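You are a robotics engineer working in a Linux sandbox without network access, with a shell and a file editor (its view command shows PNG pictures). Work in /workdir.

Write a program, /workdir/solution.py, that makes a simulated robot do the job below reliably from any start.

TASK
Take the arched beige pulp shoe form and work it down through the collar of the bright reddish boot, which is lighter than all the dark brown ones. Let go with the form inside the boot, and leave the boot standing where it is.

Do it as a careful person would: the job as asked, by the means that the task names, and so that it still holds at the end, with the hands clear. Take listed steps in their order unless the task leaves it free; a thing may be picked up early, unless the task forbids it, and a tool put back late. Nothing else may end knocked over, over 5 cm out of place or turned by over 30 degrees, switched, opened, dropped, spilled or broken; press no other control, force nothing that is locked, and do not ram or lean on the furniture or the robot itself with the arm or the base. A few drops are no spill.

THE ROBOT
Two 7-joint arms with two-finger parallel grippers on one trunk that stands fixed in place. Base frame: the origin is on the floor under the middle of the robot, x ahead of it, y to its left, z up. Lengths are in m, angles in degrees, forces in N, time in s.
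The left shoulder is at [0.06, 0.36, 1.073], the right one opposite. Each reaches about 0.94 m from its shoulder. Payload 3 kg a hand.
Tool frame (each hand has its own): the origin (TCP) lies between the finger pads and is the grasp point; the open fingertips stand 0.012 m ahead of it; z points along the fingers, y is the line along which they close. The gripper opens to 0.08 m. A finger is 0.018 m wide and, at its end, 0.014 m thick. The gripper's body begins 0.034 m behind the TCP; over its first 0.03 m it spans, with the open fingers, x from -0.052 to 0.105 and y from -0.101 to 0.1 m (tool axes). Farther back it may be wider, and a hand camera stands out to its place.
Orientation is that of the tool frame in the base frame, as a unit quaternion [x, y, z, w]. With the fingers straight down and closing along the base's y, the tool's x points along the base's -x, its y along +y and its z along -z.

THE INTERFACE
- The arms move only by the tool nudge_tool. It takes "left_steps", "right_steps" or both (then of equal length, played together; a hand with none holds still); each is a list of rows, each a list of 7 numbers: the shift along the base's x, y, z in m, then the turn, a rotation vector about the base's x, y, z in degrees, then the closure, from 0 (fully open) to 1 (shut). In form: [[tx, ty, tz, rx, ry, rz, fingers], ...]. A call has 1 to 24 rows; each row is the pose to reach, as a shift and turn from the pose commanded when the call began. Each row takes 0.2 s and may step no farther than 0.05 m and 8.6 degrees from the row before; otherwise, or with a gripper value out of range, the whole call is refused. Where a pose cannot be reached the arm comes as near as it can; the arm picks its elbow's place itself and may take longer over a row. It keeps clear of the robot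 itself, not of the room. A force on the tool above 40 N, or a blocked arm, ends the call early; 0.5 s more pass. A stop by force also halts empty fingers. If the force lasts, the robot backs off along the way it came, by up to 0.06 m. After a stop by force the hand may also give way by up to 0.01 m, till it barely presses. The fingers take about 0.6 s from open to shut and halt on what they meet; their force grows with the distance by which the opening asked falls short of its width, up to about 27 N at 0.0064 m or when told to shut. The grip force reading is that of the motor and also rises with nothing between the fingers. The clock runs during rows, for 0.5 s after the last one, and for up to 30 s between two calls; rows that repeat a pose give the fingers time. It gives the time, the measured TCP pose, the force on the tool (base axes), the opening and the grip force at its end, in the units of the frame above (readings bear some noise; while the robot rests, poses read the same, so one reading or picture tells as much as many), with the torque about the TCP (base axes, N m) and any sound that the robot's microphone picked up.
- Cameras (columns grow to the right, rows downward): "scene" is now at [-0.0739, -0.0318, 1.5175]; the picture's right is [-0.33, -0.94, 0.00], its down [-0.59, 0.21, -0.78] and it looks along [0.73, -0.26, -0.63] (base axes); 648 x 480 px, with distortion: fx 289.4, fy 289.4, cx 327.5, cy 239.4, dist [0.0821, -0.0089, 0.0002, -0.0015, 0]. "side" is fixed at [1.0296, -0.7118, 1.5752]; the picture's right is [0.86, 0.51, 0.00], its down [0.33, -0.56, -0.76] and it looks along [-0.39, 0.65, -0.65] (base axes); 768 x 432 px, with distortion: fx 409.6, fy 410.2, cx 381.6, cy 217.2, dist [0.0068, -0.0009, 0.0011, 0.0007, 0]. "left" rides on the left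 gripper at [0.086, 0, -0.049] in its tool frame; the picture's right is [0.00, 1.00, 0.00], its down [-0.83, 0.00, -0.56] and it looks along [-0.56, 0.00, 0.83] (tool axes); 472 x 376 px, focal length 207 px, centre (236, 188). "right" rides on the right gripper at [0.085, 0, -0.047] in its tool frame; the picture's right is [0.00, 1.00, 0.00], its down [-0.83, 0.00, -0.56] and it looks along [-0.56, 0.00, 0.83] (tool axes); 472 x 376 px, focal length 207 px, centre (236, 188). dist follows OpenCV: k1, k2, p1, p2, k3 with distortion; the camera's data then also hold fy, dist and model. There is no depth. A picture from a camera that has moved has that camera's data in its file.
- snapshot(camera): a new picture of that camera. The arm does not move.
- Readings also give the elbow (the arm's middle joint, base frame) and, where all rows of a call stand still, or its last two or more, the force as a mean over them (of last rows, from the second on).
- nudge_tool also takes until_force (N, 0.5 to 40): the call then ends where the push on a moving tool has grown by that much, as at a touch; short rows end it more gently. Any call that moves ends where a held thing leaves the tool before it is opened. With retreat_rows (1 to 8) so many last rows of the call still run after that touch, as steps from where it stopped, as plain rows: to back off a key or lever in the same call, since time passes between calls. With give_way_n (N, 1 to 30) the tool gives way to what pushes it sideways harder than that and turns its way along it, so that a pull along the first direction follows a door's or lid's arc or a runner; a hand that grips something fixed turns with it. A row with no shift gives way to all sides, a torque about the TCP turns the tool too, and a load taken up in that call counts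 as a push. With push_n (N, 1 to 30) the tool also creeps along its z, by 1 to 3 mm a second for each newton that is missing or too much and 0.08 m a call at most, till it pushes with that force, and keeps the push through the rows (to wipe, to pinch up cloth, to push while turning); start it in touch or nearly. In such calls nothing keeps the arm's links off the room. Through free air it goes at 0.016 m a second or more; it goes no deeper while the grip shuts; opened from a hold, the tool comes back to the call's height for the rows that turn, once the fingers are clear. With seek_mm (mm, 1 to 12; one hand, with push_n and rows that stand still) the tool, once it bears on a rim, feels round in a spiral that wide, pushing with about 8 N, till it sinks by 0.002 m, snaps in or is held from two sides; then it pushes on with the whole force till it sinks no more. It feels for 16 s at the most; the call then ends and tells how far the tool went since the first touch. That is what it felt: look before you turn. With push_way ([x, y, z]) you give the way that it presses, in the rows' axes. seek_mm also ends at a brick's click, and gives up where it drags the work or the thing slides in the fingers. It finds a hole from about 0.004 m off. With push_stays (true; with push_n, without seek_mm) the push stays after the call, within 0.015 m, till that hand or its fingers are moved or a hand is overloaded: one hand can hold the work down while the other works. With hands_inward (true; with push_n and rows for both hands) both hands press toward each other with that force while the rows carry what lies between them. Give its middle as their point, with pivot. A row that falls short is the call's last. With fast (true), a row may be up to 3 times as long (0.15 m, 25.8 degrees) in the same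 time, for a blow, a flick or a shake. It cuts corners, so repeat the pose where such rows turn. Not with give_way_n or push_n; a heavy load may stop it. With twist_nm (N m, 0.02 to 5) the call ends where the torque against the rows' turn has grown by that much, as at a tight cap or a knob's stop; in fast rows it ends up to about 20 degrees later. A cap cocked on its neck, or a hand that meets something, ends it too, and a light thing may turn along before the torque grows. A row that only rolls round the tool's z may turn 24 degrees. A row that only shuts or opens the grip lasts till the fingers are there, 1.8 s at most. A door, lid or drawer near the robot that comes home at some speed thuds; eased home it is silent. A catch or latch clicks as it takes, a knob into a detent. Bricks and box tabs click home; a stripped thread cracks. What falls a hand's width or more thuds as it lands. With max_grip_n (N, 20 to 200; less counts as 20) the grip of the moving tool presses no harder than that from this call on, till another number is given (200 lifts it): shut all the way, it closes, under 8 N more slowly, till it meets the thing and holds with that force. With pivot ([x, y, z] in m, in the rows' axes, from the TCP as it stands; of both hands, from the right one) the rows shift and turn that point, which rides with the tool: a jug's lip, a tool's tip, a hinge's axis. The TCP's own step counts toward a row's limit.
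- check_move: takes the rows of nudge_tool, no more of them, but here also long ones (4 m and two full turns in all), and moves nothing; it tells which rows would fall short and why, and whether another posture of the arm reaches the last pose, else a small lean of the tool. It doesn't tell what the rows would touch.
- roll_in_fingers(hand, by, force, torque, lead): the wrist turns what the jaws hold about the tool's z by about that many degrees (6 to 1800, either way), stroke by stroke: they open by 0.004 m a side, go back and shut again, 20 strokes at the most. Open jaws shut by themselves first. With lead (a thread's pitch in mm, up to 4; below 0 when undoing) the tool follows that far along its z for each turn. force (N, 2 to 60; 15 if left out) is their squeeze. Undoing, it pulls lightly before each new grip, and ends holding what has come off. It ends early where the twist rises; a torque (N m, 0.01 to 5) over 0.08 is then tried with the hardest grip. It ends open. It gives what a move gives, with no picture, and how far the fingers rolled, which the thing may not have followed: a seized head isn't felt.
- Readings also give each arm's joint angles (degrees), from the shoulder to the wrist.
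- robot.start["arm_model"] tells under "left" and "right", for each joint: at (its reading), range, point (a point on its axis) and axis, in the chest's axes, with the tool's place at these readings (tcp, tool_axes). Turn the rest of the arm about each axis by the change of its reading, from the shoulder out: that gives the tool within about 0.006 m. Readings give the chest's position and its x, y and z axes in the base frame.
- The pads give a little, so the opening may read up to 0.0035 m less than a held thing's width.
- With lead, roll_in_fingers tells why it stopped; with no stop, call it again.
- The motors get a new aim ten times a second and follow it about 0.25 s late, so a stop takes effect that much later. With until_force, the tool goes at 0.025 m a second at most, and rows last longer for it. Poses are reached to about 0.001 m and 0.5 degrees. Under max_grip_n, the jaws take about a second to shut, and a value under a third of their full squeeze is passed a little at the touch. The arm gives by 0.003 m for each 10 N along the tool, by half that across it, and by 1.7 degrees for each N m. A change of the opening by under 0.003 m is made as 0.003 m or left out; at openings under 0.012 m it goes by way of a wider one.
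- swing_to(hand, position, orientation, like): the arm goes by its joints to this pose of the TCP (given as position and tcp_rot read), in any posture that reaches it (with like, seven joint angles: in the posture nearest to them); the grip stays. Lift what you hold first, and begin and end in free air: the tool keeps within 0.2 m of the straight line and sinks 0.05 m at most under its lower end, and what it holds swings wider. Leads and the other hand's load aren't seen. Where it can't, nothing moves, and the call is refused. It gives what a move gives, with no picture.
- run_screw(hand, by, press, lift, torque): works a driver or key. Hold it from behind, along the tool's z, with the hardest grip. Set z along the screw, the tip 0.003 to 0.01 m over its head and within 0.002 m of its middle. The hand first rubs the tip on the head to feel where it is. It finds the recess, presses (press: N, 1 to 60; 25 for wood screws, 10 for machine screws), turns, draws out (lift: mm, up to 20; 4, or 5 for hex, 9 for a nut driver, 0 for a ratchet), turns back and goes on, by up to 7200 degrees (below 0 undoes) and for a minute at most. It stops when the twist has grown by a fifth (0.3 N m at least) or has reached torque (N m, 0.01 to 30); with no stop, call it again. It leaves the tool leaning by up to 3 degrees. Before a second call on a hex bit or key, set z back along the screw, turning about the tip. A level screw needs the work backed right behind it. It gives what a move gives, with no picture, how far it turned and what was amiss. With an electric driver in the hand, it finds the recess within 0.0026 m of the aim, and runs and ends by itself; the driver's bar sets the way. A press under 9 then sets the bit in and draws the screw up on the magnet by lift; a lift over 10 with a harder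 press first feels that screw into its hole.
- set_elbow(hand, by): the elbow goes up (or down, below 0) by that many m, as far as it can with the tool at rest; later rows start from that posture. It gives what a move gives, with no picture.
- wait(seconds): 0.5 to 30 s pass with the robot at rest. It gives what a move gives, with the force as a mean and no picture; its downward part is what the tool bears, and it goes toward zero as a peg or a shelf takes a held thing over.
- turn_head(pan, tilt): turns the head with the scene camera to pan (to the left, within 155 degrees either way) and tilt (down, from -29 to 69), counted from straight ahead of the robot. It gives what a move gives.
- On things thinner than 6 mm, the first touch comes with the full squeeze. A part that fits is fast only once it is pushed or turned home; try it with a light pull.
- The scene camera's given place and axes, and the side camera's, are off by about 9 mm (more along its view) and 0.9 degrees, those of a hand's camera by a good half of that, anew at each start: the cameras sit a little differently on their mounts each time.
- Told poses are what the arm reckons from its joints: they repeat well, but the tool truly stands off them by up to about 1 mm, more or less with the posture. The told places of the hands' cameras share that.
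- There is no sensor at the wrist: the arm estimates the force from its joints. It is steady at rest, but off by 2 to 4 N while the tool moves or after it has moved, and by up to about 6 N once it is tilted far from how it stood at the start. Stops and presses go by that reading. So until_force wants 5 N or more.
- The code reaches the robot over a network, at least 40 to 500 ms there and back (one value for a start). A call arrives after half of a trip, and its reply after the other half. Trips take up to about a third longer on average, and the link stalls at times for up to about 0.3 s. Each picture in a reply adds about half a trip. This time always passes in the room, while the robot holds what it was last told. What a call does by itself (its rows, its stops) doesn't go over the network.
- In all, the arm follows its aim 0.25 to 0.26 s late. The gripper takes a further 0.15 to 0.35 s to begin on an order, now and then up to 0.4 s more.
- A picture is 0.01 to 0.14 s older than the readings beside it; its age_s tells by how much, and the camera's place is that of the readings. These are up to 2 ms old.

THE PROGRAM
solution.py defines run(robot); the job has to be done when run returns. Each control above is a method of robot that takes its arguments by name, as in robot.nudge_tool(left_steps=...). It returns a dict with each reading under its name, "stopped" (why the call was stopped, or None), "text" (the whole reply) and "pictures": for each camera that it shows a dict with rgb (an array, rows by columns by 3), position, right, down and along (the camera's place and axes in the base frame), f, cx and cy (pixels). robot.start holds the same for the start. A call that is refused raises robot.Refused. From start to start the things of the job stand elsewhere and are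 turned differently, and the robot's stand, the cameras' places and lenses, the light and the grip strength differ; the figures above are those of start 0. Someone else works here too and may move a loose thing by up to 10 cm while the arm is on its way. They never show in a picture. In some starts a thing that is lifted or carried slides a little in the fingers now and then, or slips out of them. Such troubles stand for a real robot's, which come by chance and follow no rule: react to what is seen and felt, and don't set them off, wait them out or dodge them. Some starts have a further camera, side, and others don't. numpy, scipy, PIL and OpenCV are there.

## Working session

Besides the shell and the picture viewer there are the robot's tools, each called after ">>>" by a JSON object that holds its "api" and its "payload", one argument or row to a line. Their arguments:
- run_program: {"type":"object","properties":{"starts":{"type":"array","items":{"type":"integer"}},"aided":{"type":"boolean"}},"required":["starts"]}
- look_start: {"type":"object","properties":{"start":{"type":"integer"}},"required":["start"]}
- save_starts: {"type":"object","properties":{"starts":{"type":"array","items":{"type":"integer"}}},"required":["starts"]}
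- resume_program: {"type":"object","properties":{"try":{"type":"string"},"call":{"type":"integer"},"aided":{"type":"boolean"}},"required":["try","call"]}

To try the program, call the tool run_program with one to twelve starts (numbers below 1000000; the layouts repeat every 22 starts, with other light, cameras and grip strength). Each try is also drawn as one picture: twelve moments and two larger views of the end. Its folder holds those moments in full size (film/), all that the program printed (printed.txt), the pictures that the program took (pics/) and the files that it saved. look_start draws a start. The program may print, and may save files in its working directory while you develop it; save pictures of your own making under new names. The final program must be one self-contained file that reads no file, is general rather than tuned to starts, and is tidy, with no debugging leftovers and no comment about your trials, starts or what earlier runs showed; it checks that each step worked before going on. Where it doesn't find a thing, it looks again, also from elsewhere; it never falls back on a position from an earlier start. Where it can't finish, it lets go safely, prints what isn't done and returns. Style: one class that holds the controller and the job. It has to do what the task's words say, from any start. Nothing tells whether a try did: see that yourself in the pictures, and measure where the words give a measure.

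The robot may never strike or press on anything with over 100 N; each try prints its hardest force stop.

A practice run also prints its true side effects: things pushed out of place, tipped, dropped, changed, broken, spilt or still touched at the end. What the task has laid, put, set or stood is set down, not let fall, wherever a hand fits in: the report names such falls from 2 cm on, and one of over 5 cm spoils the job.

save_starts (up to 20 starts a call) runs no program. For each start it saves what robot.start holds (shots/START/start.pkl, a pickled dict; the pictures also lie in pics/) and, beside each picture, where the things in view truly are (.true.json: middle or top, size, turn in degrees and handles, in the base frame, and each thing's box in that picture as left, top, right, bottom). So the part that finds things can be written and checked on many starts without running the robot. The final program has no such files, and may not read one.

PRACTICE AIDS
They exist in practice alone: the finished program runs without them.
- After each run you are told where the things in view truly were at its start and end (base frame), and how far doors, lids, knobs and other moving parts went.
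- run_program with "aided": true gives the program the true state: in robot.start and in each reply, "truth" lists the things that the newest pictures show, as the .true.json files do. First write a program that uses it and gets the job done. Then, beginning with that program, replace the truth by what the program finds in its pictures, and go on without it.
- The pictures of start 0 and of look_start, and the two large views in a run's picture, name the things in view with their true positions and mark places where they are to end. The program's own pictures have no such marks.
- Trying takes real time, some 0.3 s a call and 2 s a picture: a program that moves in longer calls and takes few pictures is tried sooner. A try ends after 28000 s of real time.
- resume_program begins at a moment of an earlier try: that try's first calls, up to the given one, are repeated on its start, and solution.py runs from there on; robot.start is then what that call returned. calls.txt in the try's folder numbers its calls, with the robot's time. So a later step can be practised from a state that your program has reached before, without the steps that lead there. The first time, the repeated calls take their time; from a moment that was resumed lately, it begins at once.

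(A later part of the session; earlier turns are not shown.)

View /workdir/pics/m_side0.png

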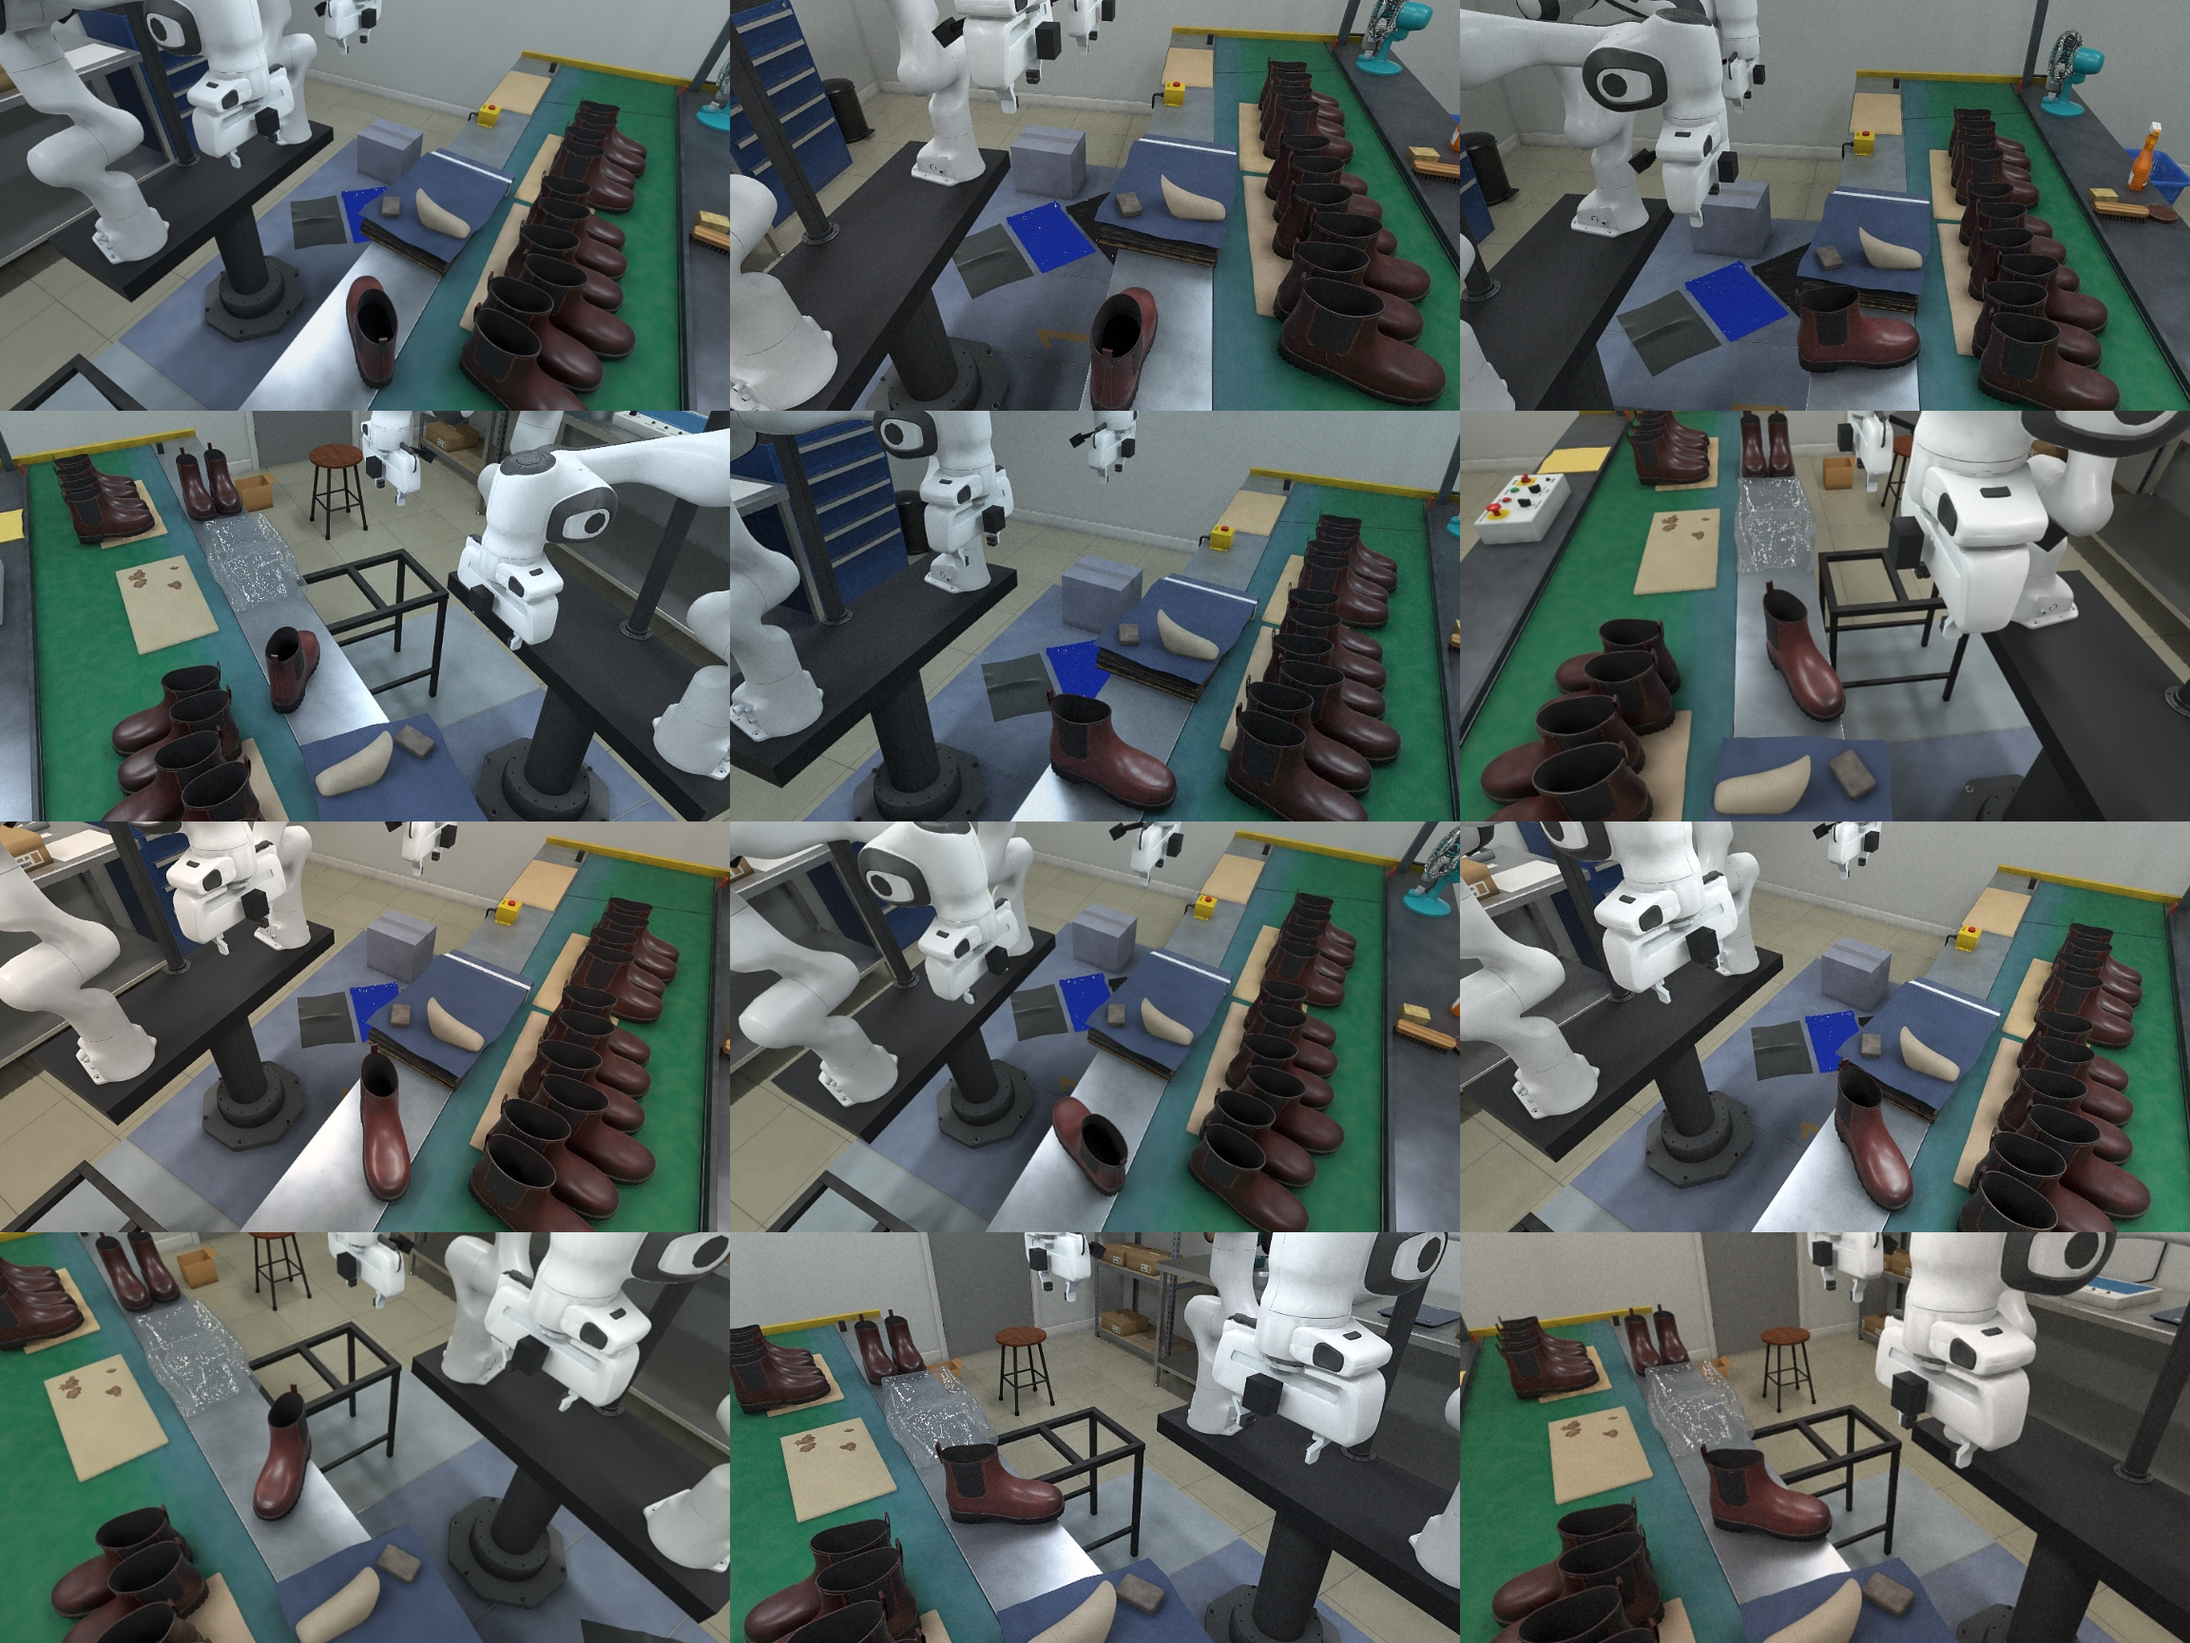

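View /workdir/pics/m_right0.png

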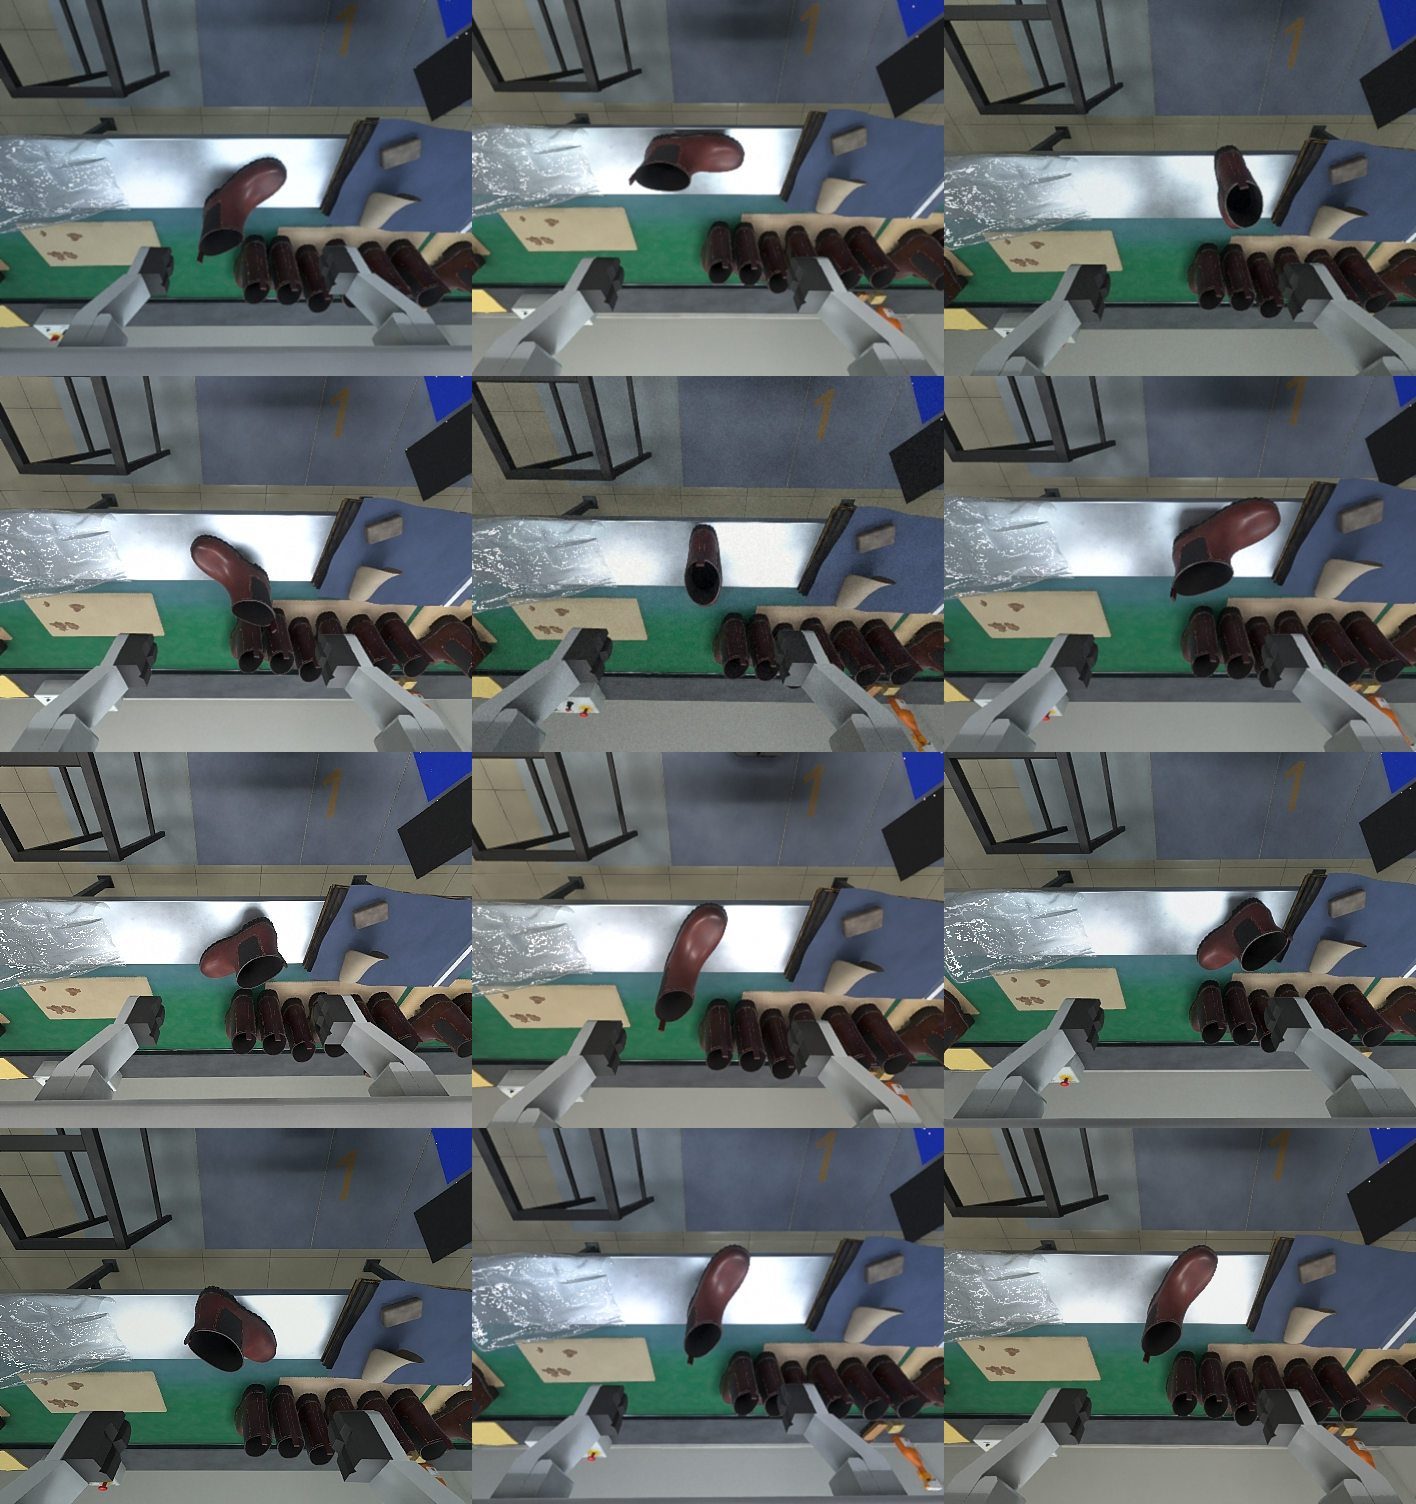

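```bash
cd /workdir; cat > common.py <<'EOF'
import numpy as np, pickle, cv2
from scipy.spatial.transform import Rotation as Rot, Slerp

DOWN = Rot.from_quat([0,1,0,0])
class Ctl:
    def __init__(s, robot):
        s.r = robot; s.st = robot.start; s.n=0
        s.cmd = {h:(np.array(s.st[h+'_position']), Rot.from_quat(s.st[h+'_tcp_rot'])) for h in ('left','right')}
        s.grip = {h: (0.0 if s.st[h+'_finger_gap']>0.075 else 1.0) for h in ('left','right')}
        s.log=[]
    def pose(s,h):
        return np.array(s.st[h+'_position']), Rot.from_quat(s.st[h+'_tcp_rot'])
    def rows(s,h,way,step=0.04,turn=7.5,grip=None):
        p0,r0 = s.cmd[h]; out=[]; p,r=p0,r0
        g = s.grip[h] if grip is None else grip
        for q,rq in way:
            q=np.array(q,float)
            dr=(rq*r.inv()).as_rotvec()
            n=max(1,int(np.ceil(max(np.linalg.norm(q-p)/step, np.degrees(np.linalg.norm(dr))/turn))))
            for k in range(1,n+1):
                out.append((p+(q-p)*k/n, Rot.from_rotvec(dr*k/n)*r, g))
            p,r=q,rq
        return out
    def go(s,h,way,step=0.04,turn=7.5,grip=None,**kw):
        rows=s.rows(h,way,step,turn,grip)
        if grip is not None: s.grip[h]=grip
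        for i in range(0,len(rows),20):
            p0,r0=s.cmd[h]
            part=rows[i:i+20]
            st=[[*map(float,p-p0),*map(float,np.degrees((r*r0.inv()).as_rotvec())),float(g)] for p,r,g in part]
            s.st=s.r.nudge_tool(**{h+'_steps':st},**kw)
            s.cmd[h]=part[-1][:2]
            pm,rm=s.pose(h)
            if s.st['stopped']:
                print('STOP',s.st['stopped']); s.cmd[h]=(pm,rm); return False
        e=np.linalg.norm(pm-s.cmd[h][0]); a=np.degrees((rm*s.cmd[h][1].inv()).magnitude())
        if e>0.004 or a>2: print('short',h,e,a, s.st['text'][:1500])
        return True
    def snap(s,cam,name=None):
        st=s.r.snapshot(camera=cam)
        p=st['pictures'][cam]
        pickle.dump(dict(pic=p,st={k:v for k,v in st.items() if k!='pictures'}),open(f'v_{name or s.n}.pkl','wb')); s.n+=1
        return p
def cam_pose(target, dist, az, el, roll=0):
    """tool pose that has the hand camera look at target from azimuth az (deg, where camera stands), elevation el"""
    az,el=np.radians([az,el])
    d=np.array([np.cos(az)*np.cos(el),np.sin(az)*np.cos(el),np.sin(el)])
    along=-d
    up=np.array([-np.cos(az)*np.sin(el),-np.sin(az)*np.sin(el),np.cos(el)])
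    down=up
    down=Rot.from_rotvec(along*np.radians(roll)).apply(down)
    right=np.cross(down,along)
    C=np.column_stack([right,down,along])
    T=np.column_stack([[0,1,0],[-.827,0,-.5622],[-.5622,0,.827]])
    R=Rot.from_matrix(C@T.T)
    return np.array(target)+d*dist-R.apply([0.0855,0,-0.048]),R
EOF
cat > solution.py <<'EOF'
import sys; sys.path.insert(0,'/workdir')
EOF
cat common.py >> solution.py
cat >> solution.py <<'EOF'
def run(robot):
    c=Ctl(robot)
    T={t['name']:t for t in robot.start['truth']}
    f=np.array(T['pulp shoe form']['centre'])
    first=True
    for az,el,d in [(180,56,0.25),(180,90,0.22),(180,35,0.24),(140,35,0.24),(100,35,0.24),(90,20,0.26),(90,60,0.22),(220,45,0.24)]:
        p,R=cam_pose(f,d,az,el)
        print(az,el,p,R.as_matrix()[:,2])
        c.go('left',[(p,R)])
        if first: print(c.st['text'], list(c.st.keys()), list(c.st['pictures'])); first=False
        c.snap('left',f'form_{az}_{el}')
    c.go('left',[((0.5,0.3,1.2),DOWN)])
    b=np.array(T['reddish left boot']['centre']); y=np.radians(T['reddish left boot']['yaw'])
    col=b+np.array([-np.cos(y),-np.sin(y),0])*0.07; col[2]=0.93
    for az,el,d,tg in [(180,56,0.25,col),(180,90,0.2,col),(180,70,0.2,col),(220,70,0.2,col),(270,70,0.2,col),(180,30,0.3,b),(180,10,0.3,b),(230,30,0.3,b),(140,30,0.3,b)]:
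        p,R=cam_pose(tg,d,az,el)
        print(az,el,p,R.as_matrix()[:,2])
        c.go('right',[(p,R)])
        c.snap('right',f'boot_{az}_{el}')
EOF
python3 -c "
from common import *
f=np.array([0.762, 0.186, 0.864])
for az,el,d in [(180,56,0.25),(180,90,0.22),(180,35,0.24),(140,35,0.24),(100,35,0.24),(90,20,0.26),(90,60,0.22),(220,45,0.24),(180,10,.3)]:
    p,R=cam_pose(f,d,az,el); print(az,el,p.round(3),R.as_matrix()[:,2].round(2),R.as_matrix()[:,0].round(2))
"
```

```text
180 56 [0.708 0.186 1.023] [-0.  0. -1.] [-1.  0.  0.]
180 90 [0.806 0.186 0.996] [-0.56  0.   -0.83] [-0.83  0.    0.56]
180 35 [0.662 0.186 0.987] [ 0.35 -0.   -0.93] [-0.93  0.   -0.35]
140 35 [0.686 0.25  0.987] [ 0.27 -0.23 -0.93] [-0.72  0.6  -0.35]
100 35 [0.745 0.284 0.987] [ 0.06 -0.35 -0.93] [-0.16  0.92 -0.35]
90 20 [0.762 0.333 0.964] [ 0.   -0.58 -0.81] [ 0.    0.81 -0.58]
90 60 [0.762 0.214 1.   ] [ 0.    0.07 -1.  ] [0.   1.   0.07]
220 45 [0.703 0.137 1.003] [ 0.14  0.12 -0.98] [-0.75 -0.63 -0.19]
180 10 [0.561 0.186 0.944] [ 0.72 -0.   -0.7 ] [-0.7   0.   -0.72]
```

>>> {"api": "run_program", "payload": {
  "starts": [1],
  "aided": true
}}

```text
start 1: the program ran to its end; ended at 39 s after 35 calls; force stops 0; side effects: none; picture: runs/003_start1/film.png
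truly, at the start (base frame, m): pulp shoe form middle [0.762, 0.186, 0.864], turned -2.0 degrees; reddish left boot middle [0.659, -0.206, 0.859], turned 87.0 degrees; crepe rubber block middle [0.609, 0.171, 0.827], turned -66.0 degrees; wrapping sheet middle [0.71, 0.283, 0.816], its own corners [[0.578, 0.51, 0.818], [0.536, 0.105, 0.817], [0.834, 0.064, 0.818], [0.877, 0.469, 0.816]], 100% lying open
truly, at the end (base frame, m): pulp shoe form middle [0.762, 0.186, 0.864], turned -2.0 degrees; reddish left boot middle [0.659, -0.206, 0.859], turned 87.0 degrees; crepe rubber block middle [0.609, 0.171, 0.827], turned -66.0 degrees
057]
270 70 [ 0.65533648 -0.27320483  1.0504213 ] [-5.55111512e-17 -2.45444667e-01 -9.69410602e-01]
180 30 [ 0.49705987 -0.206       1.00298306] [ 4.35103256e-01 -5.32847810e-17 -9.00380562e-01]
180 10 [ 0.45758096 -0.206       0.93891302] [ 7.16811462e-01 -8.77840863e-17 -6.97267042e-01]
230 30 [ 0.55490689 -0.33005333  1.00298309] [ 0.27967913  0.3333086  -0.90038045]
short right 0.022593663833722945 6.9920978747574605 clock: 37.7
left_position: [0.4543, 0.2996, 1.2122]
left_tcp_rot: [0.001, 0.991, -0.001, 0.137]
left_ft_force: [-1.2, -0.7, 1.1]
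left_moment: [-0.02, 0.03, 0.15]
left_finger_gap: 0.08
left_gripper_force: 0.0
left_joint angles: [11.4, -38.9, -1.2, 138.5, -3.8, 64.8, 11.4]
left_elbow: [-0.071, 0.3881, 1.3711]
right_position: [0.5416, -0.3147, 0.9931]
right_tcp_rot: [-0.363, 0.898, 0.084, 0.234]
right_ft_force: [-1.7, 1.7, -0.7]
right_moment: [-0.06, -0.12, -0.08]
right_finger_gap: 0.08
right_gripper_force: 0.1
right_joint angles: [-52.0, 15.2, 49.9, 118.1, -163.1, -32.9, 118.1]
right_elbow: [0.192, -0.4269, 1.364]
right hand out of reach, approached as far as the arm can: row 8 (row 8: joint 5, 6, 7 at its end (1 is at the shoulder); short by 0.023 m and 7.0 degrees)
right joints allow a turn about the tool's z of: [0.0, -320.0]
chest position: [0.0, 0.0, 1.0733]
chest axes: [[1.0, 0.0, 0.0], [0.0, 1.0, -0.0001], [0.0, 0.0001, 1.0]]
head pan, tilt: [5.8, 51.3]
140 30 [ 0.53494667 -0.10190689  1.00298309] [ 0.3333086  -0.27967913 -0.90038045]
short right 0.18058872555146285 71.01291945570485 clock: 39.4
left_position: [0.4542, 0.2997, 1.2122]
left_tcp_rot: [0.001, 0.991, -0.001, 0.137]
left_ft_force: [-1.4, -0.6, 1.2]
left_moment: [-0.02, -0.09, 0.1]
left_finger_gap: 0.08
left_gripper_force: 0.0
left_joint angles: [11.4, -38.9, -1.2, 138.5, -3.8, 64.8, 11.4]
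left_elbow: [-0.071, 0.3881, 1.3711]
right_position: [0.5388, -0.2822, 0.9934]
right_tcp_rot: [-0.261, 0.933, 0.055, 0.24]
right_ft_force: [-0.1, 0.2, -0.7]
right_moment: [0.02, -0.05, 0.07]
right_finger_gap: 0.08
right_gripper_force: 0.0
right_joint angles: [18.0, 6.5, -20.6, 123.4, -145.7, -29.7, 119.8]
right_elbow: [0.1759, -0.3529, 1.3777]
right hand out of reach, approached as far as the arm can: row 2 (row 2: joint 7 at its end (1 is at the shoulder); short by 0.006 m and 2.0 degrees)
right joints allow a turn about the tool's z of: [0.0, -340.0]
chest position: [0.0, -0.0001, 1.0733]
chest axes: [[1.0, 0.0, 0.0], [0.0, 1.0, 0.0001], [0.0, -0.0001, 1.0]]
head pan, tilt: [5.8, 51.3]
```

```bash
cd /workdir; ls runs/003_start1 runs/003_start1/pics | head -80; cat runs/003_start1/printed.txt | head -70; cat runs/003_start1/calls.txt | cut -c1-150 | head -20
cat > mont.py <<'EOF'
import sys,pickle,cv2,numpy as np
def mont(files,out,cols=3,sc=1.5):
    ims=[]
    for f in files:
        im=cv2.imread(f) if f.endswith('png') else pickle.load(open(f,'rb'))['pic']['rgb'][:,:,::-1].copy()
        im=cv2.resize(im,None,fx=sc,fy=sc,interpolation=cv2.INTER_CUBIC)
        cv2.putText(im,f.split('/')[-1],(5,18),0,0.55,(0,255,255),1); ims.append(im)
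    H=max(i.shape[0] for i in ims); W=max(i.shape[1] for i in ims)
    ims=[np.pad(i,((0,H-i.shape[0]),(0,W-i.shape[1]),(0,0))) for i in ims]
    while len(ims)%cols: ims.append(ims[0]*0)
    cv2.imwrite(out,np.vstack([np.hstack(ims[r:r+cols]) for r in range(0,len(ims),cols)]))
if __name__=='__main__': mont(sys.argv[4:],sys.argv[1],int(sys.argv[2]),float(sys.argv[3]))
EOF
python3 mont.py pics/a.png 3 1.4 runs/003_start1/v_form*;python3 mont.py pics/b.png 3 1.4 runs/003_start1/v_boot*
```

```text
runs/003_start1:
calls.txt
film
film.png
pics
printed.txt
solution.py
v_boot_140_30.pkl
v_boot_180_10.pkl
v_boot_180_30.pkl
v_boot_180_56.pkl
v_boot_180_70.pkl
v_boot_180_90.pkl
v_boot_220_70.pkl
v_boot_230_30.pkl
v_boot_270_70.pkl
v_form_100_35.pkl
v_form_140_35.pkl
v_form_180_35.pkl
v_form_180_56.pkl
v_form_180_90.pkl
v_form_220_45.pkl
v_form_90_20.pkl
v_form_90_60.pkl

runs/003_start1/pics:
000_left.json
000_left.png
000_right.json
000_right.png
000_scene.json
000_scene.png
000_side.json
000_side.png
002_left.json
002_left.png
004_left.json
004_left.png
007_left.json
007_left.png
009_left.json
009_left.png
011_left.json
011_left.png
014_left.json
014_left.png
016_left.json
016_left.png
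019_left.json
019_left.png
022_right.json
022_right.png
025_right.json
025_right.png
027_right.json
027_right.png
029_right.json
029_right.png
032_right.json
032_right.png
034_right.json
034_right.png
036_right.json
036_right.png
039_right.json
039_right.png
041_right.json
041_right.png
180 56 [0.70752686 0.186      1.02294914] [-3.63239408e-03  4.44839979e-19 -9.99993403e-01]
clock: 2.0
left_position: [0.7074, 0.1863, 1.0229]
left_tcp_rot: [0.0, 1.0, 0.0, -0.002]
left_ft_force: [-0.6, -0.3, 0.6]
left_moment: [-0.01, 0.04, 0.09]
left_finger_gap: 0.08
left_gripper_force: 0.1
left_joint angles: [8.3, 24.1, 7.9, 92.8, -3.6, 63.6, 17.2]
left_elbow: [0.26, 0.3192, 1.3279]
right_position: [0.5013, -0.1752, 1.2664]
right_tcp_rot: [0.0, 1.0, 0.0, 0.001]
right_ft_force: [-0.3, 0.1, 0.7]
right_moment: [-0.08, 0.01, 0.05]
right_finger_gap: 0.08
right_gripper_force: 0.1
right_joint angles: [13.3, -13.9, 8.1, 105.1, 1.9, 88.7, 21.1]
right_elbow: [0.0601, -0.348, 1.399]
left joints allow a turn about the tool's z of: [250.0, -110.0]
chest position: [-0.0004, 0.0, 1.0733]
chest axes: [[1.0, 0.0, 0.0004], [0.0, 1.0, 0.0], [-0.0004, 0.0, 1.0]]
head pan, tilt: [5.8, 51.3] ['stopped', 'text', 'clock', 'left_position', 'left_tcp_rot', 'left_ft_force', 'left_moment', 'left_finger_gap', 'left_gripper_force', 'left_joint angles', 'left_elbow', 'right_position', 'right_tcp_rot', 'right_ft_force', 'right_moment', 'right_finger_gap', 'right_gripper_force', 'right_joint angles', 'right_elbow', "left joints allow a turn about the tool's z of", 'chest position', 'chest axes', 'head pan, tilt', 'truth', 'pictures'] []
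180 90 [0.80572298 0.186      0.99623582] [-5.62200332e-01  6.88496837e-17 -8.27001080e-01]
short left 0.04642931259690712 16.15010821201974 clock: 3.4
left_position: [0.7612, 0.1857, 1.0094]
left_tcp_rot: [0.0, 0.988, -0.001, -0.157]
left_ft_force: [0.7, -2.7, 1.0]
left_moment: [0.24, 0.02, 0.02]
left_finger_gap: 0.08
left_gripper_force: 0.0
left_joint angles: [10.6, 62.2, 7.1, 27.6, -1.7, 107.9, 14.7]
left_elbow: [0.37, 0.2919, 1.148]
left hand out of reach, approached as far as the arm can: row 3 (row 3: the arm is stretched; short by 0.007 m and 2.0 degrees)
right_position: [0.5018, -0.1753, 1.2662]
right_tcp_rot: [0.0, 1.0, 0.0, 0.001]
right_ft_force: [-0.4, 1.4, -0.3]
right_moment: [-0.18, -0.03, 0.04]
right_finger_gap: 0.08
right_gripper_force: 0.0
right_joint angles: [13.2, -13.9, 8.1, 105.1, 1.9, 88.7, 21.1]
right_elbow: [0.0601, -0.348, 1.399]
left joints allow a turn about the tool's z of: [230.0, -100.0]
chest position: [-0.0001, 0.0, 1.0733]
chest axes: [[1.0, 0.0, 0.0001], [0.0, 1.0, 0.0], [-0.0001, 0.0, 1.0]]
head pan, tilt: [5.8, 51.3]
180 35 [0.66237418 0.186      0.98713459] [ 3.54974266e-01 -4.34718099e-17 -9.34876072e-01]
short left 0.04695985086912105 15.572766241899233 clock: 6.2
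left_position: [0.6171, 0.1863, 0.9996]
left_tcp_rot: [0.001, 0.95, -0.002, 0.312]
left_ft_force: [-2.4, -0.4, 0.5]
left_moment: [-0.02, -0.04, 0.09]
left_finger_gap: 0.08
left_gripper_force: 0.1
left_joint angles: [15.9, 3.9, -3.1, 135.5, -55.7, 8.6, 65.9]
left_elbow: [0.1609, 0.3361, 1.3832]
right_position: [0.5018, -0.1749, 1.2661]
right_tcp_rot: [0.0, 1.0, 0.0, 0.0]
right_ft_force: [0.5, 0.5, -0.2]
right_moment: [0.0, 0.13, -0.01]
right_finger_gap: 0.08
right_gripper_force: 0.1
right_joint angles: [13.3, -13.9, 8.1, 105.1, 1.9, 88.7, 21.1]
right_elbow: [0.061, -0.348, 1.399]
left joints allow a turn about the tool's z of: [270.0, -50.0]
chest position: [-0.0001, 0.0001, 1.0733]
chest axes: [[1.0, 0.0001, 0.0], [-0.0001, 1.0, -0.0001], [0.0, 0.0001, 1.0]]
head pan, tilt: [5.8, 51.3]
140 35 [0.6856822  0.25003824 0.98713461] [ 0.27192621 -0.22817318 -0.934876  ]
short left 0.04700448184304788 15.680102163807765 clock: 9.1
left_position: [0.6402, 0.2501, 0.999]
1 2.0 s nudge_tool
2 2.0 s snapshot
3 3.4 s nudge_tool
4 3.4 s snapshot
5 6.2 s nudge_tool
6 6.2 s snapshot
7 9.1 s nudge_tool
8 9.1 s snapshot
9 11.2 s nudge_tool
10 11.2 s snapshot
11 12.5 s nudge_tool
12 12.6 s snapshot
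13 14.4 s nudge_tool
14 14.4 s snapshot
15 18.6 s nudge_tool
16 18.7 s snapshot
17 21.2 s nudge_tool
18 23.0 s nudge_tool
19 23.0 s snapshot
20 24.9 s nudge_tool
```

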